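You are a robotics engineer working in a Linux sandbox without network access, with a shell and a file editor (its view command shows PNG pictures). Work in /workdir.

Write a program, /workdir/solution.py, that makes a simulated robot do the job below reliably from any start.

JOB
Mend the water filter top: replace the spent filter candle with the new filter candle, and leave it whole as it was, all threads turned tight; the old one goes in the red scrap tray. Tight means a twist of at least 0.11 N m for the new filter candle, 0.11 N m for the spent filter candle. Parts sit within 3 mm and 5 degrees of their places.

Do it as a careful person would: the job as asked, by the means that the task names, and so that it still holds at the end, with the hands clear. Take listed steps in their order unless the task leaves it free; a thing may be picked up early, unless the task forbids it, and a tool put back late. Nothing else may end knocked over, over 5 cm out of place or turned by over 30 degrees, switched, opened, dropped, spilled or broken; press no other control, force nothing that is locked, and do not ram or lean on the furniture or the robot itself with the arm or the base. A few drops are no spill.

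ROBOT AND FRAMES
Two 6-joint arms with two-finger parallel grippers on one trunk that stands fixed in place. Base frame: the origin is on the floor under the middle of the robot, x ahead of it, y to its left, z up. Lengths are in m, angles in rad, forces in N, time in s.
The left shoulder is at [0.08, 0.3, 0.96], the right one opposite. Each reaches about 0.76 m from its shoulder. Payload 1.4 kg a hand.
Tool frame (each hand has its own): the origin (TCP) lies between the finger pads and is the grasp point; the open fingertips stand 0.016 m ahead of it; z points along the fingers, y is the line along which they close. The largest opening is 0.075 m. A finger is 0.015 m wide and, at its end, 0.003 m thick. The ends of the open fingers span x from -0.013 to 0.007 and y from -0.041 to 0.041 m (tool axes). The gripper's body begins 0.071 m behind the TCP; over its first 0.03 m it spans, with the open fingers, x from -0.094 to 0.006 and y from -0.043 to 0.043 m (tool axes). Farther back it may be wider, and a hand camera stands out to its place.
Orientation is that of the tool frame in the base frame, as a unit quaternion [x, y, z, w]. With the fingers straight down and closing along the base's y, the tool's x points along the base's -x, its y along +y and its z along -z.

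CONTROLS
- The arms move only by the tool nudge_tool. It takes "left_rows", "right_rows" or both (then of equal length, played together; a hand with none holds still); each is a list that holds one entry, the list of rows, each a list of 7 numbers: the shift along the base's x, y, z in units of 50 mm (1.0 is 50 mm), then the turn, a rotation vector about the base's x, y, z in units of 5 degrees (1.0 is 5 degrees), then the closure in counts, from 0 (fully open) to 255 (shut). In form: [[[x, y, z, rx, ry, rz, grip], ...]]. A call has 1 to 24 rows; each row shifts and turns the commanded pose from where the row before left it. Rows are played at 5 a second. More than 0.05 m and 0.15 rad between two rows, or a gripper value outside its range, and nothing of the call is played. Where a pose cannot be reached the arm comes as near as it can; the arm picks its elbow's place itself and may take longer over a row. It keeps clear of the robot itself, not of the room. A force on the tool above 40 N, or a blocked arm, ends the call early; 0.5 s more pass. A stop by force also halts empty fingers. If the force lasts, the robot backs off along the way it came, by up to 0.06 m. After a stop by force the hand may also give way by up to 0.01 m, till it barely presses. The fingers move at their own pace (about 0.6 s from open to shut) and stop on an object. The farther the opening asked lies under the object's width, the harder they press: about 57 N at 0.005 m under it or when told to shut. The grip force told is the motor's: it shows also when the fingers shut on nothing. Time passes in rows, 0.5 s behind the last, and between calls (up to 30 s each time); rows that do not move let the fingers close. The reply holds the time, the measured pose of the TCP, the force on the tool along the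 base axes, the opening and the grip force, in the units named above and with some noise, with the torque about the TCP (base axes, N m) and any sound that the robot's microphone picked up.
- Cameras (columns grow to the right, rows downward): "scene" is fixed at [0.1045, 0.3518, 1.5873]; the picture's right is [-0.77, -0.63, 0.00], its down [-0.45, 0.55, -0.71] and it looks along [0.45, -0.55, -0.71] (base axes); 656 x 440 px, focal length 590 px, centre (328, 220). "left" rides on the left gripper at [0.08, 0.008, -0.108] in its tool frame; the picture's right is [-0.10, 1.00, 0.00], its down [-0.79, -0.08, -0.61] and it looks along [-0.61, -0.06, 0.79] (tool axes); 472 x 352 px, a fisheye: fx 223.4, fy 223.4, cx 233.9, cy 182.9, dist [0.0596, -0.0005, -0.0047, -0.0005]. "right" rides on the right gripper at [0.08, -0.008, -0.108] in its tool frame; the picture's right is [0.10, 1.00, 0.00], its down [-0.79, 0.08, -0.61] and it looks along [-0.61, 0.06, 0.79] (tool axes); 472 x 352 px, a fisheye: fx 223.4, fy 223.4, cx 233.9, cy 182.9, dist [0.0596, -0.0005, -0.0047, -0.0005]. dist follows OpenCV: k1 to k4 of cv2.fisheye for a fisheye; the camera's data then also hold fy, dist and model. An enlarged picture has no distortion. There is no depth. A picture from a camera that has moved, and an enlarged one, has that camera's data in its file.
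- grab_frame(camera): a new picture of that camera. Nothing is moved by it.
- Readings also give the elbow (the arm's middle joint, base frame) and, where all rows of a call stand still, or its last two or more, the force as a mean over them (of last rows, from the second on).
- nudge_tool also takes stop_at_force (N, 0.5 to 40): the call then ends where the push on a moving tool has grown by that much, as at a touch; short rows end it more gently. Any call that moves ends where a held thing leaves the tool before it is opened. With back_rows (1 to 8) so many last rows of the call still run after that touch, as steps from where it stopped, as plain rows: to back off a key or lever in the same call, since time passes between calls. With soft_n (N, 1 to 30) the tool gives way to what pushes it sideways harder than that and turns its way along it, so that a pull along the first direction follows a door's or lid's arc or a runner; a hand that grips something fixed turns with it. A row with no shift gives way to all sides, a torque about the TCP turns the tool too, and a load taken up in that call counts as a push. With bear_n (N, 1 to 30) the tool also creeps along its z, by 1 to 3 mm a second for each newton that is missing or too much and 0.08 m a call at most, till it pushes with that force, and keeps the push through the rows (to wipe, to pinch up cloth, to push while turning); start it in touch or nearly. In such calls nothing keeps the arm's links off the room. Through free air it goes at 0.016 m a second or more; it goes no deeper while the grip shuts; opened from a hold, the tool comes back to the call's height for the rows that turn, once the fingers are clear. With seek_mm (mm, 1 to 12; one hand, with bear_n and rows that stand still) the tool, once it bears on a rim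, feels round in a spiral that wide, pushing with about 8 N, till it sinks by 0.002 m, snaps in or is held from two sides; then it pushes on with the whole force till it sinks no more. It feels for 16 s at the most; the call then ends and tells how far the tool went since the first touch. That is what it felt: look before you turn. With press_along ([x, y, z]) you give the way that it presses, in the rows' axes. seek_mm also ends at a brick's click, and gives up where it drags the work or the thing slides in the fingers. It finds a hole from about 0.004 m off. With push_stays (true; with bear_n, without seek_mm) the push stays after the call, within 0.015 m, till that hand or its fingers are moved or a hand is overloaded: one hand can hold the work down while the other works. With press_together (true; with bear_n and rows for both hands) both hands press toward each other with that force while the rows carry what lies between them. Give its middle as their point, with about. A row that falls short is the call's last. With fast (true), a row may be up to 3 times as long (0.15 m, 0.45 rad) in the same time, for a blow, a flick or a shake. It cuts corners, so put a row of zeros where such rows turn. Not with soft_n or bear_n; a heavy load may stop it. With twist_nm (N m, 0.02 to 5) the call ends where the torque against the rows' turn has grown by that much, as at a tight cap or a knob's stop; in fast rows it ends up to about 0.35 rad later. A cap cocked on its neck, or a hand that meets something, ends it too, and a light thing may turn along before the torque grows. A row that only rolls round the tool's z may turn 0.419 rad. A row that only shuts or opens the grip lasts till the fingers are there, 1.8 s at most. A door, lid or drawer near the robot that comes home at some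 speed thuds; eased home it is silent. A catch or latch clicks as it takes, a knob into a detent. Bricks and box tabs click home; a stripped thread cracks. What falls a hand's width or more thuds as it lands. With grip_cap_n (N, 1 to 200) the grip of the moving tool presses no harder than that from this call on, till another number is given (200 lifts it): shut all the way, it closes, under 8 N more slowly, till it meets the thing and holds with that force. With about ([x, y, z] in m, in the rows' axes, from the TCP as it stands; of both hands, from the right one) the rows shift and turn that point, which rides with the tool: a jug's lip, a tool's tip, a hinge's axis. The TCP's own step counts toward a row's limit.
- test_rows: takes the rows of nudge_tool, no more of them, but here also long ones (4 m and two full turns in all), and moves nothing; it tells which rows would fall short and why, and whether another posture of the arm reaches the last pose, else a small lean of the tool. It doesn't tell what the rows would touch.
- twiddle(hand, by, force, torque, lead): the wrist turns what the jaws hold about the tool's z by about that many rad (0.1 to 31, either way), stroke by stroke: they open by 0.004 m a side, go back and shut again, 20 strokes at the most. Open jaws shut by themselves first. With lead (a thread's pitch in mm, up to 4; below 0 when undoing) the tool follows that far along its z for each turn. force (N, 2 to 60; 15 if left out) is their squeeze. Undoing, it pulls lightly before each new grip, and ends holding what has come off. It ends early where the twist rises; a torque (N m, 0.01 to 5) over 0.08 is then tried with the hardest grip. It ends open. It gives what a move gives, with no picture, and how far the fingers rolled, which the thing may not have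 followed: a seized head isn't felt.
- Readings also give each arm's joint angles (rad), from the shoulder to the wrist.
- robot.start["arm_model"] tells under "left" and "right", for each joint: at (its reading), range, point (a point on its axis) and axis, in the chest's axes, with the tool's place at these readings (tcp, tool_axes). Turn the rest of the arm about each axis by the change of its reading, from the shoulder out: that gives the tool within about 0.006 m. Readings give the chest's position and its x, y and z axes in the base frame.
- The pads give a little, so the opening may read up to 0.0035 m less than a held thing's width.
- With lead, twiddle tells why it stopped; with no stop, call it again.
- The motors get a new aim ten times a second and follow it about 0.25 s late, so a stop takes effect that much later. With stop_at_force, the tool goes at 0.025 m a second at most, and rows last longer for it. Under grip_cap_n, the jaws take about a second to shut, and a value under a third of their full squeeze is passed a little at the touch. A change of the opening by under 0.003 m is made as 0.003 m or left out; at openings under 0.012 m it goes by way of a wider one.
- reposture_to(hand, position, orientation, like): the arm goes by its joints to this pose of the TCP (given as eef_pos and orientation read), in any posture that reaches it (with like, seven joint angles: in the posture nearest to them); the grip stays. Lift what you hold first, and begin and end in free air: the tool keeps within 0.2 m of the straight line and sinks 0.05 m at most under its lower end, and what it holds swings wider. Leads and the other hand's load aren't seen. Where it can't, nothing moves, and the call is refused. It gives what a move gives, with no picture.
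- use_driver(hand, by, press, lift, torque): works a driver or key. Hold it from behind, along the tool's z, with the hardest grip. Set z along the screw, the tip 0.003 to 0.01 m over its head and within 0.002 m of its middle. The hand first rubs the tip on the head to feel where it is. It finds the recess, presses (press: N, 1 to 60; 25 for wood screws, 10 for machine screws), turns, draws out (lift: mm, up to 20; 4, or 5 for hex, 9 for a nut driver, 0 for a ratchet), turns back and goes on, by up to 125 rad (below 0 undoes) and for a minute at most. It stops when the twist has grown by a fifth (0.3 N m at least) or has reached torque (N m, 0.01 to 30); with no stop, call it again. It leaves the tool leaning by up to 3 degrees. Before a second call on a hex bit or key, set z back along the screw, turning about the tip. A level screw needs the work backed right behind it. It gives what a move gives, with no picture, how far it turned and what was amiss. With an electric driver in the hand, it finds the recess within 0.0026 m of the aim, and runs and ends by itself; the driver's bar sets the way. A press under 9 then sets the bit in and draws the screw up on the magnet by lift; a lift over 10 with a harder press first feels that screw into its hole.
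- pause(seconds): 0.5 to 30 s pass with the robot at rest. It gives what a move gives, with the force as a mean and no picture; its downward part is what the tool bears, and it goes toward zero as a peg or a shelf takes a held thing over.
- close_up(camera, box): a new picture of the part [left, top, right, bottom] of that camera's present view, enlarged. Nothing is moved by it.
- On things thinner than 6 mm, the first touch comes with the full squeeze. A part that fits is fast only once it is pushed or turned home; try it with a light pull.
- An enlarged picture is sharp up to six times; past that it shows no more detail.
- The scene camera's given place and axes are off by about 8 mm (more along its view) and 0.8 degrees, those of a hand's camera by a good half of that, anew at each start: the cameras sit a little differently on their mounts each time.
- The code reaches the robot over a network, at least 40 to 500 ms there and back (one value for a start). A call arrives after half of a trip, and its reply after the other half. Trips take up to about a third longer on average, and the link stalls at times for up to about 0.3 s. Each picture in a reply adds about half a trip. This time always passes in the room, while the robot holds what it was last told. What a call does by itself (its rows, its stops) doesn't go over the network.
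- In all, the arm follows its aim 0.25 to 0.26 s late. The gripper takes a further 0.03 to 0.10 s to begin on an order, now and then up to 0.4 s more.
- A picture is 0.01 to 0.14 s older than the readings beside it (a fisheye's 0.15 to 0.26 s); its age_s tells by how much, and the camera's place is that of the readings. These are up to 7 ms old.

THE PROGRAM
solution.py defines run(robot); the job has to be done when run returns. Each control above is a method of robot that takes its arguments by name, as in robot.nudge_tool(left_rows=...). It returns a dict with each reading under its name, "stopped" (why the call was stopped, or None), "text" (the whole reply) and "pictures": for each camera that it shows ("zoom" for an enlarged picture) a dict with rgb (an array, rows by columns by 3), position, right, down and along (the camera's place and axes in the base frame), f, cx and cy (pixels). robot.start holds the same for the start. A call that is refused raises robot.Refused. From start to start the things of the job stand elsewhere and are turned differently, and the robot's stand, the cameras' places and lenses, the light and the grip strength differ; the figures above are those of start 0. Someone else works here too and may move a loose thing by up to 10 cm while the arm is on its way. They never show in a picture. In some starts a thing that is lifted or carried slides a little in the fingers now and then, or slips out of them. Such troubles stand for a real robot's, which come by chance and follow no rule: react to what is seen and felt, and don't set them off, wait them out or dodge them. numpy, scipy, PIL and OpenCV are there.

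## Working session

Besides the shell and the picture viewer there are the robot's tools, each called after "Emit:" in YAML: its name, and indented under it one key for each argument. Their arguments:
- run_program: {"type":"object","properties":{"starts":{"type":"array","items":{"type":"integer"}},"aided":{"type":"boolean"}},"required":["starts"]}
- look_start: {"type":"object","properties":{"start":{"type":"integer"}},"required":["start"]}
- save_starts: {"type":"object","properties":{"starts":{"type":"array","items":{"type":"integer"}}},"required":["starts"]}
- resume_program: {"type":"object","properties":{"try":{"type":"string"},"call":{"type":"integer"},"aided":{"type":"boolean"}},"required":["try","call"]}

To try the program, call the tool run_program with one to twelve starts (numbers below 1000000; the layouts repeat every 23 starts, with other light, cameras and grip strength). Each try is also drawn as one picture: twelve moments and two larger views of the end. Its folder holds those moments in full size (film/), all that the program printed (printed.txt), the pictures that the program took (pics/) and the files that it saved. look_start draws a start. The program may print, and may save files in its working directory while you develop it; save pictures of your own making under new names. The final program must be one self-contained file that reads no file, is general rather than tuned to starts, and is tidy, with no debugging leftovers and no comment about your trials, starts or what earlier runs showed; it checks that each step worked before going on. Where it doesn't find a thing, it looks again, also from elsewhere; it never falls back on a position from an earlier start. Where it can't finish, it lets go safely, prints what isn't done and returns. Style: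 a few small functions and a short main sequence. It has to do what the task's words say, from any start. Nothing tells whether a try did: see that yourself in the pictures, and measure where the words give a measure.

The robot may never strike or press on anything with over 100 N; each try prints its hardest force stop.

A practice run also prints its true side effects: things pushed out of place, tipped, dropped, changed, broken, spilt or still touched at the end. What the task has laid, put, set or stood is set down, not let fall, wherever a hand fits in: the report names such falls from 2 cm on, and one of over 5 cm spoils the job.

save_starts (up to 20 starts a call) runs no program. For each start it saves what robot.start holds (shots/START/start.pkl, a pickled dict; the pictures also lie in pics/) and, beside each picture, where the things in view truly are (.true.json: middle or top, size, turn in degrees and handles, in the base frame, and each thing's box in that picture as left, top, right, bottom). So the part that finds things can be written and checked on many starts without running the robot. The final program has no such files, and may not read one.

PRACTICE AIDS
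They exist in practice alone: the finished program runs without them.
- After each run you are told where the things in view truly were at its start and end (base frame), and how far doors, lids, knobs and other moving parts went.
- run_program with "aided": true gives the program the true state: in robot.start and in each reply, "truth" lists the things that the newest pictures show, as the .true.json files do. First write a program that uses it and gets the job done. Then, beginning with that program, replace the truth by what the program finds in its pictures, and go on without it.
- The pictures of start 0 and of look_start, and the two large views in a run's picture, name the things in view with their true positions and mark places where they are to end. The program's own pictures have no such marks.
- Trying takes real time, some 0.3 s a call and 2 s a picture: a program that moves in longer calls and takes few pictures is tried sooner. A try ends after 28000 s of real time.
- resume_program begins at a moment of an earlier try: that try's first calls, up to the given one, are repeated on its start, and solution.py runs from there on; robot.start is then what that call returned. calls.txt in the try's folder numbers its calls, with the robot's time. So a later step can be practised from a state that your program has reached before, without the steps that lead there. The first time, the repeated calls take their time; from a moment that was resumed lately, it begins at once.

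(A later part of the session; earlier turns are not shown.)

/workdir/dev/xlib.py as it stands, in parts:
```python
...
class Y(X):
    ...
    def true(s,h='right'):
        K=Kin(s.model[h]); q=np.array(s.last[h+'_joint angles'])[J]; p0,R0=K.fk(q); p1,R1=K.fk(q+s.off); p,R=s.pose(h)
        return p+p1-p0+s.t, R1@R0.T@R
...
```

```bash
cd /workdir && cat dev/e4.py; cat dev/ho.py; cat dev/lg.py dev/sv.py dev/pp.py; ls runs/007_start0 runs/007_start0/pics | head -40; cat shots/3/pics/000_scene.true.json | head -80
```

```text
def run(robot):
    robot=Rec(robot); extra={'views':[]}
    try: main(robot,extra)
    finally: robot.save(extra)
def main(robot,extra):
    rd=dict(robot.start); L,R=[Arm(robot,h,rd) for h in ('left','right')]
    B=np.array(robot.truth['filter work board']['centre'])-[0,0,.001]
    def tp(n): return np.array(robot.truth[n]['centre'])-B
    def sh(tag,a=R):
        print(len(robot.log)-1,tag,rd['time_s'],a.where()[:3,3],'F',a.read('contact_force'),a.gap(),(rd['stopped'] or '')[:40])
    def look(a,tag):
        v=a.look(); extra['views'].append((len(robot.log)-1,tag,a.side,v.camera,a.mount,a.gap())); return v
    def zoom(a,P,size,tag):
        C=a.where()@a.mount; u,v=View(robot.start['pictures'][a.side],C).pixels(apply(inv(C),P)); h=size*.75
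        robot.close_up(camera=a.side,box=[int(max(0,u-size)),int(max(0,v-h)),int(min(471,u+size)),int(min(351,v+h))]); extra['views'].append((len(robot.log)-1,tag,'zoom'+a.side,C,a.mount,a.gap()))
    for a,s in ((L,1),(R,-1)):
        v=View(robot.start['pictures'][a.side],None); calibrate_mount(a,v); find_board(a,hide_hand(v,a))
        for k,(p,hd,ln) in enumerate([((-.17,.15*s,.26),0,8),((-.08,.33*s,.24),60*s,0),((-.08,.33*s,.24),-60*s,0)]):
            G=pointing(p,hd*DEG,ln*DEG); G=a.eased(G); a.move(G); v=hide_hand(look(a,'cal'),a)
            print(a.side,'%.2f'%calibrate_joints(a,v,(14,8,4,2,2)),(a.errors[:6]/DEG).round(1),a.errors[6:]+B)
    extra['errors']=(L.errors,R.errors)
    L.move(pointing((-.1,.15,.2),-65*DEG,30*DEG),pointing((-.06,.1,.16),-70*DEG,55*DEG))
    c=tp('filter chamber')*[1,1,0]
    def at(p,lean,pad): return pointing(p,R.heading(p),lean*DEG)@pose(-np.array(pad))
    for name,z,pad,lean,op,lift,park,drop in [('lid',.158,(-.003,0,.008),25,.05,.05,(-.08,-.56,-.012),.117),('dish',.117,(-.001,0,.011),20,.075,.045,(-.09,-.37,0),.105),('cage',.094,(-.003,0,.008),25,.05,.13,(-.13,-.125,0),.01)]:
        G=at(c+z*UP,lean,pad); print(name,'room',R.room(G,raised(G,lift)))
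        R.move(R.eased(raised(G,.08))); look(R,name+' high'); R.move(raised(G,.035),within=.001); look(R,name+' hover'); zoom(R,c+z*UP,60,name); zoom(L,c+z*UP,45,name)
        R.jaws(op); R.move(G,pace=.3,within=.0015); sh('at'); look(R,name+' at')
        R.jaws(0,grip_cap_n=35); sh('shut'); R.move(raised(G,lift),pace=.4,within=.003); sh('up'); look(R,name+' up'); zoom(L,c+(z+lift-.03)*UP,70,name+' up')
        P=at(np.array(park)+(z-drop)*UP,lean,pad); print('room',R.room(P,stepped(P,(z+lift-P[2,3])*UP)))
        H=P.copy(); H[2,3]=raised(G,lift)[2,3]
        R.move(H,raised(P,.015),pace=.7,within=.003); sh('over'); R.move(raised(P,-.012),pace=.1,stop_at_force=5); sh('down'); print(P[:3,3])
        R.jaws(op); R.move(raised(R.where(),.05),pace=.6); look(R,name+' parked'); R.jaws(OPEN); R.move(H)
    R.move(at(c+.16*UP,15,(0,0,0))); look(R,'candle'); zoom(R,c+.04*UP,60,'candle')
    robot.close_up(camera='scene',box=[300,120,560,300])
    for n,t in robot.truth.items():
        if 'size' in t and 'centre' in t and n[:4] in('cham','stra','carb','cand','spen','filt'): print(n,tp(n),t['size'],t['yaw'],t['tilt'])
exec(open('/workdir/dev/lib.py').read())
st=pickle.load(open('shots/0/start.pkl','rb'))
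class Rb: start=st
L,R=[Arm(Rb,h,dict(st)) for h in('left','right')]
PAD=np.array([-.002,0,.008])
gR=pointing(.053*UP,0,15*DEG)@pose(-PAD)            # right tool in the candle's frame
gL=pointing(.036*UP,0,115*DEG)@pose(-PAD)           # left tool: 25 deg toward the white end
def hand(gap):
    P=[]
    for s in(1,-1):
        for t in np.linspace(0,1,8):
            for x in np.linspace(.006,-.005-.06*t,4):
                for y in (gap/2,gap/2+.003+.033*t): P.append([x,s*y,.016-.087*t])
    P+=[[x,y,z] for x in np.linspace(-.094,.006,6) for y in np.linspace(-.043,.043,5) for z in(-.071,-.1)]
    P+=[[x,y,z] for x in(.03,.06,.1) for y in(-.025,.025) for z in(-.09,-.13)]
    P+=[[-.044+.035*np.cos(a),.035*np.sin(a),z] for a in np.arange(0,6.2,1) for z in(-.13,-.17,-.22)]
    return np.array(P)
from scipy.spatial.distance import cdist
for rel in range(0,181,15):
    a=apply(gL,hand(.056)); b=apply(pose(turn=rel*DEG*UP)@gR,hand(.066)); print(rel,'%.3f'%cdist(a,b).min(),end='; ')
print()
res=[]
for p in [(.42,.0,.95),(.42,.05,.92),(.38,0,.92),(.45,-.03,.95)]:
  for tilt in (0,20,40):
    for az in ([0] if tilt==0 else range(-180,180,45)):
      for a in range(-135,-20,15):
        for rel in (90,-90):
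            C=pose(p,tilt*DEG*np.array([-np.sin(az*DEG),np.cos(az*DEG),0]))@pose(turn=a*DEG*UP); TL=C@gL; TR=C@pose(turn=rel*DEG*UP)@gR
            r=L.room(TL)
            if r<.3: continue
            r2=R.room(TR)
            if r2<.3: continue
            r=min(r,L.room(TL@pose((0,0,-.07)))); r2=min(r2,R.room(C@pose((0,0,.06),rel*DEG*UP)@gR))
            res.append((min(r,r2),r,r2,p,tilt,az,a,rel,apply(TL,hand(.05))[:,2].min()-.747,apply(TR,hand(.05))[:,2].min()-.747))
res.sort(key=lambda r:-r[0])
for t in (0,20,40):
    for r in [r for r in res if r[4]==t][:6]: print(*['%.2f'%v if isinstance(v,float) else v for v in r])
import sys,pickle,numpy as np
np.set_printoptions(precision=1,suppress=True,linewidth=200)
log=pickle.load(open(sys.argv[1]+'/log.pkl','rb'))
for i in range(int(sys.argv[2]),min(len(log),int(sys.argv[3])+1)):
    n,kw,r,t=log[i]; h='left' if 'left_rows' in kw or kw.get('hand')=='left' else 'right'
    if 'time_s' not in r: print(i,n,kw.get('camera')); continue
    rows=np.array(kw.get(h+'_rows',[[[0]*7]])[0]); o={k:v for k,v in kw.items() if 'rows' not in k}
    print(i,n[:5],h[0],r['time_s'],len(rows),rows[:,:3].sum(0)*50,rows[:,3:6].sum(0)*5,'->',np.array(r[h+'_eef_pos'])*1000,'F',np.array(r[h+'_contact_force']),'Tz',r[h+'_torque'][2],'g',r[h+'_finger_gap'],o or '',(r['stopped'] or '')[:int(sys.argv[4]) if len(sys.argv)>4 else 70])
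import sys,pickle,cv2,numpy as np
sys.path.insert(0,'dev'); from cam import grid
d=sys.argv[1]; cols=int(sys.argv[2]); sel=sys.argv[3:]
log=pickle.load(open(d+'/log.pkl','rb')); ex=pickle.load(open(d+'/extra.pkl','rb')); tags={v[0]:v[1]+' '+v[2] for v in ex['views']}
ims=[]
for i,(n,kw,rep,t) in enumerate(log):
    for k,p in rep.get('pictures',{}).items():
        tag=f'{i} {tags.get(i,k)}'
        if i and any(s==str(i) or (not s.isdigit() and s in tag) for s in sel):
            im=np.array(p['rgb']); im=cv2.resize(im,(472,int(im.shape[0]*472/im.shape[1])),interpolation=cv2.INTER_AREA); cv2.putText(im,tag,(3,14),0,.5,(255,255,0)); ims.append(im)
grid(ims,cols,'tmp/a.png')
import sys,re
out=''
for l in open(sys.argv[1]+'/printed.txt'):
    l=l.rstrip(); l=re.sub(r' +',' ',l).replace('.0,',',').replace('.0]',']').replace('[ ','[').replace(', ',',')
    out+=(' '+l if l.startswith(' T') else '\n'+l)
print('\n'.join(out.split('\n')[int(sys.argv[2]):int(sys.argv[3])]))
runs/007_start0:
calls.txt
extra.pkl
film
film.png
log.pkl
pics
printed.txt
solution.py

runs/007_start0/pics:
000_left.json
000_left.png
000_right.json
000_right.png
000_scene.json
000_scene.png
002_left.json
002_left.png
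005_left.json
005_left.png
007_left.json
007_left.png
010_right.json
010_right.png
012_right.json
012_right.png
015_right.json
015_right.png
019_right.json
019_right.png
025_right.json
025_right.png
026_zoom.json
026_zoom.png
027_zoom.json
027_zoom.png
035_right.json
035_right.png
042_right.json
{"time_s": 0.0, "things": [{"name": "chamber lid", "centre": [0.547, -0.36, 0.889], "size": [0.186, 0.186, 0.05], "yaw": -90.0, "tilt": 0, "foot_top_z": [0.864, 0.914], "box": [347, 242, 498, 365]}, {"name": "new filter candle", "centre": [0.507, 0.055, 0.774], "size": [0.057, 0.057, 0.069], "yaw": -102.0, "tilt": 95, "foot_top_z": [0.735, 0.813], "box": [259, 155, 299, 188]}, {"name": "red scrap tray", "top": [0.502, -0.084, 0.751], "size": [0.09, 0.14], "yaw": -89.0}, {"name": "filter chamber", "centre": [0.547, -0.36, 0.808], "size": [0.17, 0.17, 0.122], "yaw": -90.0, "tilt": 0, "foot_top_z": [0.747, 0.869], "box": [350, 321, 483, 409]}, {"name": "scrap tray", "centre": [0.502, -0.084, 0.762], "size": [0.15, 0.1, 0.03], "yaw": -179.0, "tilt": 0, "foot_top_z": [0.747, 0.777], "box": [253, 192, 358, 265]}, {"name": "filter work board", "centre": [0.547, -0.16, 0.748], "size": [0.88, 0.34, 0.026], "yaw": -90.0, "tilt": 0, "foot_top_z": [0.735, 0.761], "box": [201, 98, 617, 440]}, {"name": "washing basket", "centre": [0.62, 0.455, 0.78], "size": [0.32, 0.25, 0.09], "yaw": 0.0, "tilt": 0, "foot_top_z": [0.735, 0.825], "box": [201, 5, 348, 113]}, {"name": "green school t-shirt", "centre": [0.623, 0.461, 0.769], "corners": [[0.573, 0.553, 0.74], [0.52, 0.411, 0.747], [0.65, 0.38, 0.751], [0.727, 0.532, 0.741]], "top_z": 0.84, "own_corners": [[0.636, 0.428, 0.745], [0.64, 0.454, 0.74], [0.708, 0.519, 0.74], [0.521, 0.434, 0.74]], "lies_open": 0.22, "neck": [0.605, 0.505, 0.741], "box":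 [277, 33, 304, 62]}]}
```

View /workdir/start0/pics/000_scene.png

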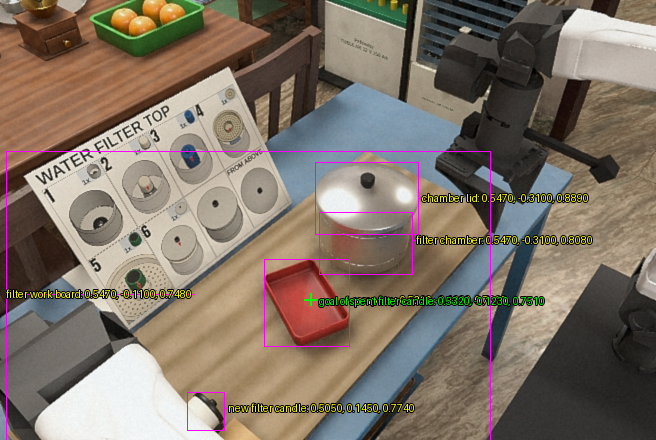

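```bash
cd /workdir && python3 dev/sv.py runs/007_start0 4 cal high parked "candle right" && cat runs/007_start0/printed.txt | head -50
```

```text
left 0.80 [-0.2  0.1  0.  -1.9 -0.1 -2.5] [-0.0134  0.0038  0.0035]
left 1.00 [ 1.  -0.7 -0.1 -0.8  0.  -1.4] [-0.0042  0.0046 -0.0014]
left 0.99 [ 0.9 -0.8 -0.1 -0.9 -0.4 -1.4] [-0.0036  0.0057 -0.0025]
right 0.94 [-0.6 -0.1 -0.  -3.6  1.2  2.4] [-0.0203 -0.0035  0.0031]
right 0.81 [ 1.9 -0.6 -0.2 -2.4  1.7  4.4] [-0.0144 -0.0117  0.0006]
right 0.80 [ 1.8 -0.7 -0.2 -2.2  1.3  4.9] [-0.0125 -0.0137  0.0002]
lid room 0.49236335061478265
29 at 36.5 [-0.006  -0.1994  0.1677] F [-2.1 -0.2  3.5] 0.0499 
31 shut 38.4 [-0.005  -0.199   0.1674] F [-3.5 -1.   3.1] 0.0253 
35 up 42.1 [-0.0052 -0.1992  0.2117] F [ 1.9  1.1 -1.4] 0.0253 
room -0.003867504350654418
40 over 48.6 [-0.0832 -0.5571  0.0504] F [-0.2  0.1 -2. ] 0.0253 
41 down 50.8 [-0.0792 -0.5612  0.0425] F [-0.7  1.6  1.3] 0.0253 stopped in row 7 (right hand): the force
[-0.0846 -0.5561  0.035 ]
dish room 0.4833901129122131
62 at 67.4 [-0.0029 -0.2     0.1294] F [ 1.4 -0.2  3.1] 0.0749 
64 shut 69.1 [-0.0029 -0.1992  0.1294] F [-1.1 -0.3  3.3] 0.0528 
69 up 73.7 [-0.0049 -0.2006  0.1648] F [ 6.4  0.1 -0.6] 0.0528 
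room 0.6812872445649727
73 over 77.6 [-0.094  -0.3683  0.0371] F [-0.6  0.2 -0.3] 0.0525 
74 down 79.5 [-0.0921 -0.3704  0.0277] F [-0.4  0.5  0.6] 0.0525 stopped in row 6 (right hand): the force
[-0.0944 -0.3682  0.022 ]
cage room 0.41989715424300345
93 at 94.3 [-0.0043 -0.2004  0.1087] F [-1.2  0.4  7. ] 0.0512 
95 shut 96.3 [-0.0032 -0.1988  0.1088] F [-1.  -0.5  4.7] 0.0208 
98 up 100.3 [-0.0067 -0.2001  0.2299] F [-3.3  0.7 -3.1] 0.0208 
room 0.6592015914413188
102 over 104.0 [-0.137  -0.1283  0.1053] F [-0.4  0.   0. ] 0.0208 
103 down 105.8 [-0.1317 -0.1262  0.0979] F [ 0.  -0.4  1.1] 0.0205 stopped in row 6 (right hand): the force
[-0.136  -0.1263  0.09  ]
chamber lid [-0.086 -0.561  0.013] [0.186, 0.186, 0.05] -131.0 0
filter chamber [ 0.    -0.2    0.061] [0.17, 0.17, 0.122] -90.0 0
filter work board [0.    0.    0.001] [0.88, 0.34, 0.026] -90.0 0
strainer dish [-0.097 -0.368  0.01 ] [0.175, 0.175, 0.02] -116.0 0
carbon cartridge [-0.096 -0.368  0.019] [0.044, 0.044, 0.032] -116.0 0
candle cage [-0.126 -0.125  0.047] [0.067, 0.067, 0.094] -82.0 0
spent filter candle [ 0.    -0.2    0.048] [0.057, 0.057, 0.069] -90.0 0
```

View /workdir/tmp/a.png

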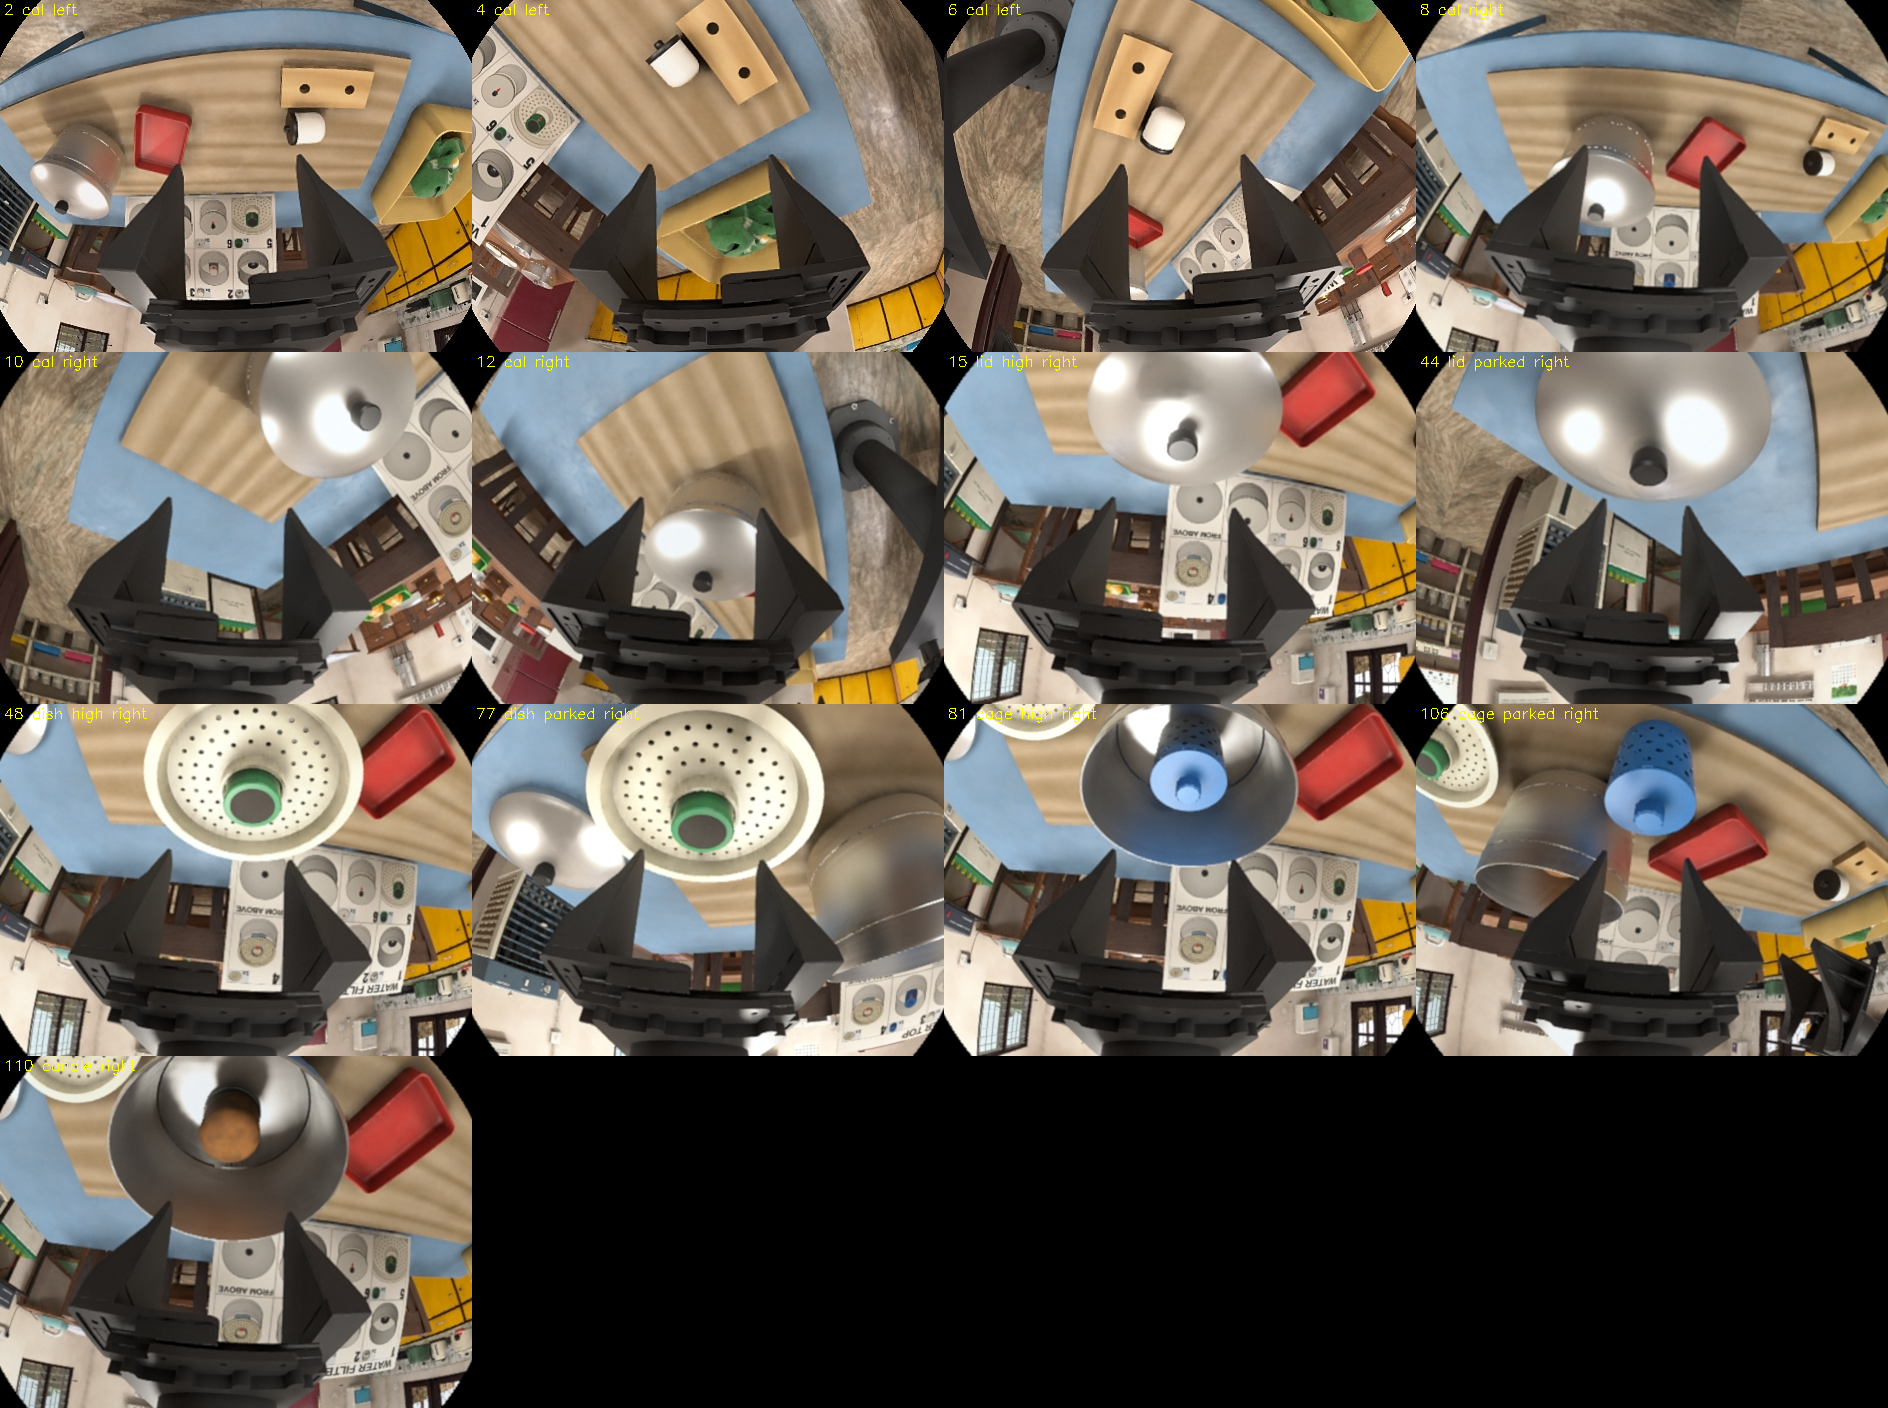

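```bash
cd /workdir && python3 dev/pp.py runs/010_start0 0 70 | cut -c1-230; python3 dev/pp.py runs/009_start0 45 100 | cut -c1-230
```

```text
  T ([1,-205,167],-56,0) ([0,-205,154],-1,0)
 seen [9.8 -205.8 -5. ] [-1.3 -3.4 0. ] 0.21 held [3.4 -204. 122.1] [1.2 -0.3] 0.30  T ([6,-206,100],-55,1) ([6,-206,87],0,1)
 seen [9.7 -204.1 -7.2] [-0.3 -1.6 0. ] 0.17 held [9.7 -203.7 55.1] [-0.6 -0.4] 0.32  T ([9,-207,66],34,1) ([9,-207,53],90,1)
 seen [9.3 -207. 3.5] [0.1 0.1 0. ] 0.28 held [9.4 -202.5 22. ] [0.1 -2. ] 0.29
25 over 167.0 [9.2 -215.2 83.1] hd 89.5 e [0.1 -0.1 0.1 -0.1 0. -0.1] F [-2.6 1. -7.4] -0.03 0.0525  T ([9,-211,74],34,1) ([9,-211,61],89,1)
 seen [8.4 -212.9 11.4] [-1.5 0.7 0. ] 0.31 held [9.5 -208.7 31.4] [-0.4 -3.7] 0.31
28 in 169.6 [10.4 -214.1 77.1] hd 90.1 e [-0.1 -0.1 0.2 0.1 0.6 0.2] F [-0.2 -0.1 -7.1] -0.02 0.0525  T ([9,-212,68],34,4) ([9,-213,55],90,4)
 seen [8.8 -213.4 11.4] [-0.7 0.6 0. ] 0.30 held [10.5 -209.8 25.4] [-0.4 -2.1] 0.30
31 in2 172.0 [10.2 -215.6 74. ] hd 89.7 e [0.2 0.2 1. -0.9 0.7 0.1] F [-1.7 -0.9 -4.5] 0.01 0.0525  T ([9,-213,65],34,3) ([9,-214,52],89,3)
34 turn 176.8 [10.8 -213.3 70.1] hd 30.9 e [-0.2 1.4 0.9 -1.1 0.1 0.8] F [0.6 0.9 -0.9] 0.11 0.0525  T ([13,-211,61],20,0) ([13,-211,48],31,0)
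37 turn 179.1 [10.7 -212.9 69.9] hd 26.1 e [-0.3 1.6 1.4 -1.8 0.1 1.1] F [-0.9 0.8 0.9] 0.19 0.0525  T ([13,-211,61],19,0) ([13,-211,48],26,0)
40 turn 181.4 [10.5 -212.6 69.6] hd 21.4 e [-0.3 1.8 1. -1.3 0.1 1.2] F [2.6 0.1 2.9] 0.2 0.0525  T ([13,-211,61],19,0) ([13,-211,48],22,0)
43 turn 183.7 [11.7 -212.2 69.6] hd 16.8 e [-0.4 1.8 1. -1.2 0.1 1.6] F [0.1 -0.3 3. ] 0.31 0.0525  T ([14,-211,61],17,0) ([14,-211,48],17,0)
46 turn 186.0 [14.2 -211.8 69.5] hd 11.5 e [-0.3 1.7 1.4 -0.8 0.1 1.4] F [0.2 0.3 0.4] 0.19 0.0525  T ([16,-211,61],12,0) ([16,-211,48],12,0)
49 turn 188.3 [16.5 -211.6 69.8] hd 6.7 e [-0.4 1.8 1.2 -0. 0. 1.5] F [2.8 -0.2 1. ] 0.28 0.0525  T ([19,-211,61],7,0) ([19,-211,48],7,0)
52 turn 190.6 [16.9 -212.6 69.5] hd 1.8 e [-0.3 1.7 1.4 -0. -0.1 1.7] F [0.3 0.1 1.6] 0.29 0.0525  T ([19,-212,61],2,0) ([19,-212,48],2,0)
55 turn 192.9 [17.5 -212.5 69.5] hd -3.1 e [-0.4 1.5 1.7 -0.1 -0.3 1.7] F [0. 0.2 0.2] 0.24 0.0525  T ([20,-213,61],-3,0) ([20,-213,48],-3,0)
58 turn 195.2 [17.7 -214.2 69.4] hd -7.9 e [-0.2 1.7 1.2 0.2 -0.5 2. ] F [2.9 -0.5 1.8] 0.26 0.0525  T ([20,-215,61],-8,0) ([20,-215,48],-8,0)
61 turn 197.5 [18.6 -213.9 69.4] hd -13.1 e [-0.3 1.6 1.5 0.2 -0.7 1.9] F [1.1 0.5 1.7] 0.26 0.0525  T ([21,-215,61],-13,0) ([21,-215,48],-13,0)
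64 turn 199.8 [19. -214.3 69.3] hd -18.2 e [-0.3 1.5 1.6 0.3 -0.9 1.7] F [2.4 -0.7 0.9] 0.27 0.0525  T ([21,-216,61],-18,0) ([21,-216,48],-18,0)
67 turn 202.1 [19. -215.9 70. ] hd -23.8 e [-0.2 2. 1. 0.7 -1.3 1.4] F [4.3 0.3 -3.3] 0.15 0.0525  T ([21,-218,61],-23,0) ([21,-218,48],-23,0)
70 turn 204.5 [19.1 -217.2 70.5] hd -29.2 e [-0.1 2. 1. 0.8 -1.6 1.2] F [7.8 -0.5 -4.3] 0.14 0.0525  T ([20,-220,61],-29,0) ([20,-220,48],-29,0)
73 turn 206.8 [18.7 -217.9 70. ] hd -34.5 e [-0. 1.5 1.6 0.1 -1.7 1. ] F [0.4 0.3 -4.5] 0.11 0.0525  T ([19,-221,61],-34,0) ([19,-221,48],-34,0)
76 turn 209.3 [19.4 -217.7 67.2] hd -36.5 e [-0.1 6.1 3.5 -5.3 -1.5 3.8] F [-4. -0.3 16.5] 0.46 0.0525  T ([21,-220,61],-35,0) ([21,-221,48],-35,0)
79 turn 211.6 [26. -219.2 66.8] hd -42.2 e [-0.1 6.2 3.7 -4. -1.9 3.1] F [-1.5 -0.4 15.8] 0.36 0.0528  T ([28,-222,61],-40,0) ([28,-222,48],-40,0)
82 turn 213.9 [30.1 -220.1 66.4] hd -46.5 e [-0.2 6.2 3.7 -3.1 -2.3 3.8] F [-3.4 -0.2 14.5] 0.55 0.0528  T ([32,-224,61],-44,0) ([32,-224,48],-44,0)
85 turn 216.2 [34.9 -221.1 65.9] hd -51.3 e [-0.2 6.2 3.8 -1.9 -2.8 3.9] F [2.1 -0.3 15.2] 0.36 0.0531  T ([37,-225,61],-48,0) ([37,-225,48],-48,0)
88 turn 218.5 [38.6 -222.5 65.4] hd -56.4 e [-0.1 5.9 4.1 -1.3 -3.1 3.8] F [0.7 -0.1 12.7] 0.37 0.0531  T ([41,-227,61],-52,0) ([41,-227,48],-52,0)
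91 turn 220.8 [41.3 -223. 64.8] hd -61.3 e [-0.1 6.2 3.4 -0.2 -3.3 4. ] F [1.6 -1.4 13.1] 0.42 0.0538  T ([44,-229,61],-55,0) ([44,-229,48],-55,0)
94 turn 223.6 [44.3 -224.6 64.1] hd -66.5 e [-0.1 6. 3.7 0.2 -3.6 3.7] F [-0.4 -0.8 12.5] 0.46 0.0538  T ([46,-231,61],-59,0) ([46,-231,48],-59,0)
97 turn 225.9 [45.8 -225.1 63.9] hd -71.1 e [0.1 5.9 4. 0.4 -3.6 4.1] F [1.7 0. 13.3] 0.48 0.0541  T ([48,-232,61],-61,0) ([48,-232,48],-62,0)
100 turn 228.3 [47.4 -228. 65. ] hd -77.0 e [-0. 6.3 3.5 0.9 -5. 3.3] F [7.3 -1.2 10.1] 0.34 0.0541  T ([48,-239,61],-67,0) ([48,-239,48],-67,0)
103 turn 230.7 [48. -233.7 65.7] hd -81.8 e [0.3 6.5 3. 1.6 -5.6 3.7] F [5.5 -3.6 8.9] 0.35 0.0541  T ([48,-245,62],-72,1) ([48,-245,49],-72,1)
107 open 234.9 [15.2 -211.9 86.4] hd -84.9 e [0. 1.6 1.7 -1.2 -0.1 0.2] F [0.5 -0.4 -1.6] -0.01 0.0643  T ([9,-223,61],-74,0) ([9,-223,48],-74,0)
116 shut 250.3 [8.9 -215.3 71.6] hd 89.5 e [-0. 0.4 0.6 -0.8 0.2 -0.3] F [0.4 0.7 8.7] 0.07 0.0502
117 turn 252.1 [20.5 -217.2 68. ] hd 62.9 e [-0.4 5.9 5.1 -7.5 1.9 2.6] F [-6. 0.3 27.3] 0.71 0.0506  T ([19,-222,61],-96,0) ([19,-222,48],-96,0)
120 turn 254.4 [22.9 -217.8 67.5] hd 58.3 e [-0.3 5.6 5. -6.5 2. 3.1] F [-8. 0.9 27.2] 0.81 0.0506  T ([21,-223,61],-99,0) ([21,-223,48],-99,0)
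123 turn 256.7 [25.2 -218.8 67.1] hd 53.1 e [-0.2 5.6 5. -5.8 1.9 2.9] F [-7.7 -0.8 25.7] 0.74 0.0506  T ([23,-224,61],-104,0) ([23,-224,48],-104,0)  T ([18,-223,61],-104,0) ([18,-223,48],-104,0)
73 back 191.2 [0.7 -203.4 77.3] hd 90.4 e [-0. 0.2 0.2 -0.2 -0.2 -0. ] W [-1.8 0. -1. ] -0.05 F [6.7 -0.7 0.6] 0.01 0.0522
76 return 200.3 [1.9 -194.8 76.8] hd -89.4 e [-0.1 0.2 -0.1 0.2 -0.3 0.1] W [3.1 -0.1 0.1] -0.07 F [-4.2 -1.2 0.3] 0.06 0.0643  T ([2,-199,61],-53,0) ([2,-199,51],91,0)
 seen [4.5 -197.8 16.2] [-0.2 -1. 0. ] 0.63
78 shut 201.9 [3. -195.2 76.6] hd -89.7 e [-0.1 -0. 0.4 0.1 -0.3 -0.2] W [-6.2 -0.5 -1.3] 0.13 F [-2.2 0.9 -0.1] 0.01 0.0522
79 turn-30 204.9 [0.6 -196.4 76.8] hd -30.1 e [0.1 0.4 -0.5 0.2 -0.1 -0.5] W [10.2 0. 1. ] 0.00 F [-0.3 0.4 -0.4] -0.06 0.0522  T ([2,-200,61],-52,0) ([2,-200,51],150,0)
81 turn30 208.2 [-0.4 -199.6 76.9] hd 30.2 e [0.1 0.6 -0.7 0.1 0.1 -0.3] W [13.5 -0.6 1.1] 0.21 F [-3.6 0.8 1.9] -0.04 0.0522  T ([2,-200,61],-52,0) ([2,-200,51],-149,0)
83 turn90 211.2 [2.5 -204. 77.8] hd 90.3 e [0.2 0. 0.4 -1. -0.2 0. ] W [-9.4 1.4 -2.5] -0.29 F [-6.2 0. 0.4] -0.03 0.0522  T ([3,-200,61],-52,0) ([3,-200,52],-89,0)  T ([3,-200,61],-52,0) ([3,-200,52],-89,0)
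 seen [1.9 -200.9 17.3] [0. 0.1 0. ] 0.71
86 pull 212.3 [1.6 -204.6 78.8] hd 90.7 e [-0.2 -1.1 -0.2 0.6 -0.2 0.1] W [-6.7 0.1 2. ] -0.17 F [2.2 0.7 -4.4] -0.02 0.0522  T ([3,-201,61],-51,0) ([3,-201,52],-89,0)
88 back 213.1 [1.6 -204.6 78. ] hd 90.3 e [-0. -0.1 0.6 -0.6 -0.1 -0.2] W [-12. 0.8 -2.6] -0.31 F [4. 1. -0.4] 0.06 0.0522
91 return 222.3 [1.2 -196.6 76.5] hd -89.4 e [-0. 0.1 -0.2 -0.1 -0. 0.1] W [4.2 0. 0.6] -0.07 F [-0.4 0.2 0.3] 0.0 0.0643  T ([3,-201,61],-51,0) ([3,-201,52],-89,0)
 seen [5.6 -199.6 17.6] [-0.1 -0.7 0. ] 0.66
93 shut 223.8 [3.6 -196.6 76.7] hd -89.7 e [-0. -0. 0.2 0.1 -0. -0.2] W [-4. -0.2 -0.7] 0.09 F [0.8 -0.3 0.7] 0.03 0.0525
94 turn-30 226.8 [1.9 -198.4 77.3] hd -30.0 e [0.1 0.4 -0.4 0.4 -0. -0.3] W [9. 0.1 1. ] -0.03 F [5.8 0.3 -0.5] -0.07 0.0525  T ([4,-202,61],-50,0) ([4,-202,52],-29,0)
96 turn30 229.9 [1.4 -203.3 76.7] hd 29.8 e [0.3 0.2 -0.4 0.2 0.1 -0.5] W [7.6 0.1 1. ] 0.18 F [-6.8 0.9 0.7] -0.03 0.0525  T ([4,-202,61],-50,0) ([4,-202,52],31,0)
98 turn90 233.0 [4. -205.8 77.6] hd 90.0 e [0.2 0.2 -0.1 -0.4 -0.1 -0.3] W [2.4 0.4 -0.1] 0.10 F [-5.6 -0.2 -0.1] -0.04 0.0525  T ([4,-203,61],-49,0) ([4,-203,53],91,0)  T ([4,-203,61],-49,0) ([4,-203,53],91,0)
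 seen [3.7 -203.3 18.4] [0. -0.1 0. ] 0.73
101 pull 234.2 [2.3 -207.3 79.1] hd 90.7 e [-0. -1.1 -0.4 0.5 0. 0.2] W [-3. 0.2 2.7] -0.10 F [-3.8 0.9 -6.7] -0.04 0.0525  T ([3,-204,62],-48,0) ([3,-204,53],92,0)
103 back 235.1 [1.2 -207.5 78.2] hd 90.4 e [0.1 0. 0.1 -0.8 0.1 0.1] W [-2.7 0.6 -1. ] -0.12 F [-2.3 1.1 0.1] 0.05 0.0525
106 return 244.5 [4.3 -200. 78.3] hd -89.8 e [0. -0.4 1. -0.7 -0.1 -0.2] W [-23.1 -0.3 -4.2] 0.40 F [-6. 0.1 -0.1] 0.04 0.0643  T ([1,-204,61],-48,0) ([1,-204,53],92,0)
 seen [4.3 -203.2 18.4] [-0.5 -0.9 0. ] 0.69
108 shut 246.2 [3.5 -199.9 78.4] hd -89.7 e [0. -0.4 1. -0.9 -0.1 -0.1] W [-23.3 -0.3 -4.3] 0.39 F [-1.3 -0.1 0.2] -0.02 0.0522
109 turn-30 249.2 [0.2 -202. 78.9] hd -29.7 e [-0. 0.7 -0.9 0.5 -0.3 -0. ] W [17.6 -0.3 2. ] -0.15 F [5. 1.4 1.1] -0.03 0.0522  T ([2,-204,61],-48,0) ([2,-204,53],152,0)
111 turn30 252.4 [-1.1 -204.8 79. ] hd 30.3 e [-0.2 0.7 -1. 0.4 -0.2 -0.2] W [18.7 -1.6 2.1] 0.26 F [-1.3 -0.6 1.1] -0.08 0.0522  T ([2,-204,61],-48,0) ([2,-204,53],-148,0)
113 turn90 255.5 [2.3 -207.8 79.9] hd 90.3 e [0.1 0.5 -0.5 -0.2 -0.1 -0.2] W [14.6 -1. 1.6] 0.40 F [-0.9 -0.3 -0.5] -0.07 0.0522  T ([3,-204,61],-48,0) ([3,-204,54],-88,0)  T ([3,-204,61],-48,0) ([3,-204,54],-88,0)
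 seen [1.8 -204.8 19.5] [0.2 0. 0. ] 0.67
116 pull 256.5 [1.7 -208.5 80.6] hd 90.7 e [0. -0.6 -1.2 1.5 0. 0.3] W [18.4 -1.5 6.3] 0.49 F [5.7 1. -4. ] 0.01 0.0522  T ([2,-205,61],-47,0) ([2,-205,54],-88,0)
118 back 257.3 [1.3 -208.3 79.7] hd 90.7 e [0. 0.4 -0.5 0.2 0. 0.3] W [14. -1. 1.9] 0.32 F [6.4 0.3 1.3] 0.02 0.0522
121 return 266.8 [1.1 -201.3 77.6] hd -89.4 e [0. -0.2 0.1 -0.2 -0.1 0.2] W [-3.6 0.1 -0.2] 0.03 F [-4.8 0.2 -0.6] 0.02 0.0643  T ([2,-204,61],-47,0) ([2,-204,54],-88,0)
 seen [4.4 -204.3 19.2] [-0.3 -0.2 0. ] 0.68
123 shut 268.3 [2.9 -201.2 77.7] hd -89.7 e [0. 0. -0.2 0.4 -0.1 -0.1] W [4.5 0.2 1.1] -0.06 F [-1.1 -0.6 1. ] 0.03 0.0522
124 turn-30 271.3 [0.3 -203. 78.1] hd -30.0 e [0.1 0.7 -1.3 1.1 -0.1 -0.3] W [23.3 -0.2 3.5] -0.15 F [3.7 0.4 -0.5] -0.02 0.0522  T ([2,-205,61],-47,0) ([2,-204,54],-27,0)
126 turn30 274.4 [-0.2 -206.1 77.8] hd 30.0 e [0. 0.7 -1.4 1.1 0.2 -0.4] W [24.9 -1.7 3.7] 0.43 F [-2.3 0.9 1.1] -0.04 0.0522  T ([2,-205,61],-47,0) ([2,-205,54],32,0)
128 turn90 277.5 [1.6 -208.3 78.2] hd 90.1 e [0.2 0.4 -0.9 0. 0.4 -0.3] W [20.2 -1.5 3.2] 0.61 F [-5.4 0.7 0.4] -0.03 0.0522  T ([2,-205,61],-47,0) ([2,-205,54],92,1)  T ([2,-205,61],-47,0) ([2,-205,54],92,1)
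 seen [1.1 -205.4 19.8] [0.1 0.2 0. ] 0.69
131 pull 278.7 [1.9 -209.4 85.3] hd 90.5 e [0.1 -0.2 -1. 1.1 0.5 0.3] W [17.3 -1.2 5. ] 0.49 F [1.8 0.1 -2.3] 0.01 0.0522  T ([2,-205,61],-47,0) ([3,-205,60],93,1)
133 back 279.9 [0.9 -208.6 78.9] hd 90.3 e [0.1 0.6 -1.2 0.9 0.6 -0.1] W [27.2 -2.3 4.5] 0.84 F [4.8 0.4 -2.4] 0.01 0.0525
134 pull 281.0 [-2.2 -208.1 97.5] hd 90.4 e [0. -1. -0.6 0.3 0.6 -0. ] W [2.5 -0.2 3.6] 0.09 F [-3.8 0.4 -0.8] 0.02 0.0522  T ([-2,-205,61],-47,0) ([-2,-205,73],93,1)  T ([-2,-205,61],-47,0) ([5,-207,189],8,3)  T ([-2,-205,61],-47
```

```bash
cd /workdir && python3 - <<'E'
import json,pickle,numpy as np
for i in range(12):
    T={}
    for k in ['scene','left','right']:
        for t in json.load(open(f'shots/{i}/pics/000_{k}.true.json'))['things']: T[t['name']]=t
    B=np.array(T['filter work board']['centre'])
    print(i,B[:2],[(n[:5],(np.array(T[n]['centre'])-B).round(3).tolist(),T[n]['yaw'],T[n]['tilt']) for n in('scrap tray','new filter candle') if n in T])
st=pickle.load(open('shots/0/start.pkl','rb')); print(st['arm_model']['left']['range'],st['arm_model']['right']['range'])
E
cat dev/cam.py | tail -20; cat dev/tm.py | head -30; cat dev/t2.py | head -40
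```

```text
0 [ 0.547 -0.11 ] [('scrap', [-0.015, -0.013, 0.014], -24.0, 0), ('new f', [-0.042, 0.255, 0.026], 13.0, 95)]
1 [ 0.497 -0.01 ] [('scrap', [0.019, 0.076, 0.014], -76.0, 0), ('new f', [-0.019, 0.27, 0.026], 141.0, 95)]
2 [ 0.497 -0.01 ] [('scrap', [-0.071, 0.124, 0.014], 47.0, 0), ('new f', [-0.037, 0.309, 0.026], 96.0, 95)]
3 [ 0.547 -0.16 ] [('scrap', [-0.045, 0.076, 0.014], -179.0, 0), ('new f', [-0.04, 0.215, 0.026], -102.0, 95)]
4 [ 0.547 -0.16 ] [('scrap', [0.0, 0.052, 0.014], 7.0, 0), ('new f', [-0.022, 0.328, 0.026], -118.0, 95)]
5 [ 0.497 -0.11 ] [('scrap', [-0.087, 0.128, 0.014], -80.0, 0), ('new f', [-0.013, 0.308, 0.026], -46.0, 95)]
6 [ 0.547 -0.16 ] [('scrap', [0.049, 0.012, 0.014], -164.0, 0), ('new f', [-0.049, 0.277, 0.026], -151.0, 93)]
7 [ 0.397 -0.06 ] [('scrap', [0.034, 0.049, 0.014], 131.0, 0), ('new f', [0.011, 0.326, 0.026], -18.0, 95)]
8 [ 0.497 -0.16 ] [('scrap', [-0.004, -0.012, 0.014], -158.0, 0), ('new f', [0.005, 0.224, 0.026], 17.0, 95)]
9 [ 0.547 -0.11 ] [('scrap', [-0.07, 0.114, 0.014], 139.0, 0), ('new f', [-0.002, 0.27, 0.026], 94.0, 95)]
        if 'left_eef_pos' in r: last=r
        for k,v in r.get('pictures',{}).items(): out.append((tag,k,Cam(v),last,r))
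    return out
from scipy.ndimage import map_coordinates
from scipy.optimize import least_squares
def samp(ch,uv): return map_coordinates(ch,[uv[...,1],uv[...,0]],order=1,mode='nearest')
def edges(ch,uv,nrm,L,sign=1,thr=2,ok=None):
    """offset along nrm of strongest step in ch"""
    t=np.arange(-L-1,L+1.01,0.5)
    G=uv[:,None]+t[None,:,None]*nrm[:,None]
    pr=samp(ch,G); g=(pr[:,4:]-pr[:,:-4]); tt=t[2:-2]
    g=np.abs(g) if sign==0 else g*sign
    i=np.clip(np.argmax(g,1),1,len(tt)-2); k=np.arange(len(i))
    a,b,c=g[k,i-1],g[k,i],g[k,i+1]
    d=tt[i]+0.5*np.clip(0.5*(a-c)/np.minimum(a-2*b+c,-1e-6),-1,1)
    good=(b>thr)&(b>=a)&(b>=c)
    H,W=ch.shape; E=uv+d[:,None]*nrm
    good&=(E[:,0]>2)&(E[:,0]<W-3)&(E[:,1]>2)&(E[:,1]<H-3)
    if ok is not None: good&=samp(ok,E)>0.99
    return E,good
import pickle,sys,collections
log=pickle.load(open(sys.argv[1]+'/log.pkl','rb')); T=collections.Counter(); N=collections.Counter()
for a,b in zip(log,log[1:]): T[b[0]]+=b[3]-a[3]; N[b[0]]+=1
print(log[-1][3],{k:(N[k],round(T[k],1)) for k in T})
import sys,json,pickle,time,glob
exec(''.join(open(f).read() for f in ['src/a_geom.py','src/b_arm.py','src/c_vision.py']))
np.set_printoptions(precision=2,suppress=True,linewidth=170)
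class R: pass
log=pickle.load(open('runs/004_start0/log.pkl','rb')); s=log[0][1]; r=R(); r.start=s; rd=dict(s); h='right'
a=Arm(r,h,rd); D=[]
for tag,rep in log:
    rd.update(rep)
    if h in rep.get('pictures',{}):
        v=View(rep['pictures'][h],None)
        if not D: calibrate_mount(a,v); print(a.mount[:3,3]*1000); hide_hand(v,a); find_board(a,v); calibrate_joints(a,v,(14,8,4,2,2))
        m=a.mount.copy(); calibrate_mount(a,v); dm=(a.mount-m)[:3,3]*1000; a.mount=m
        hide_hand(v,a); W=a.where()
        x,cov,sh=fit(v,board_outline,lambda x:inv(stepped(W,x)@a.mount),np.diag([.015]*3+[.03]*3)**2,(10,6,4,2,2))
        T=pose([.547,-.11,.747])@stepped(W,x); d=step(a.read_pose(),T)
        print('%.2f'%sh,dm,d[:3]*1000,d[3:]/DEG,np.sqrt(np.diag(cov))*[1e3,1e3,1e3,57,57,57])
        D.append((a.joints(),d,cov))
for lam in [0,.5,1]:
  for s23 in [.001,.02]:
    def res(z,wh=True):
        out=[]
        for q,d,cov in D:
            Jq=a.chain(q)[1].copy(); Jq[:3,3:]*=lam
            e=d-Jq@z[:6]-np.r_[z[6:9],0,0,0]
            out.append(np.linalg.solve(np.linalg.cholesky(cov+np.diag([.0015]*3+[.004]*3)**2),e) if wh else e*[1e3,1e3,1e3,57,57,57])
        return np.array(out)
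    f=least_squares(lambda z:np.r_[res(z).ravel(),z[1:3]/s23],np.zeros(9),x_scale=.01,loss='soft_l1')
    print(lam,s23,'%.1f'%f.cost,f.x[:6]/DEG,f.x[6:]*1000)
    if s23==.02 and lam!=.5: print(res(f.x,False).T.round(1))Traceback (most recent call last):
  File "<stdin>", line 6, in <module>
KeyError: 'filter work board'
```

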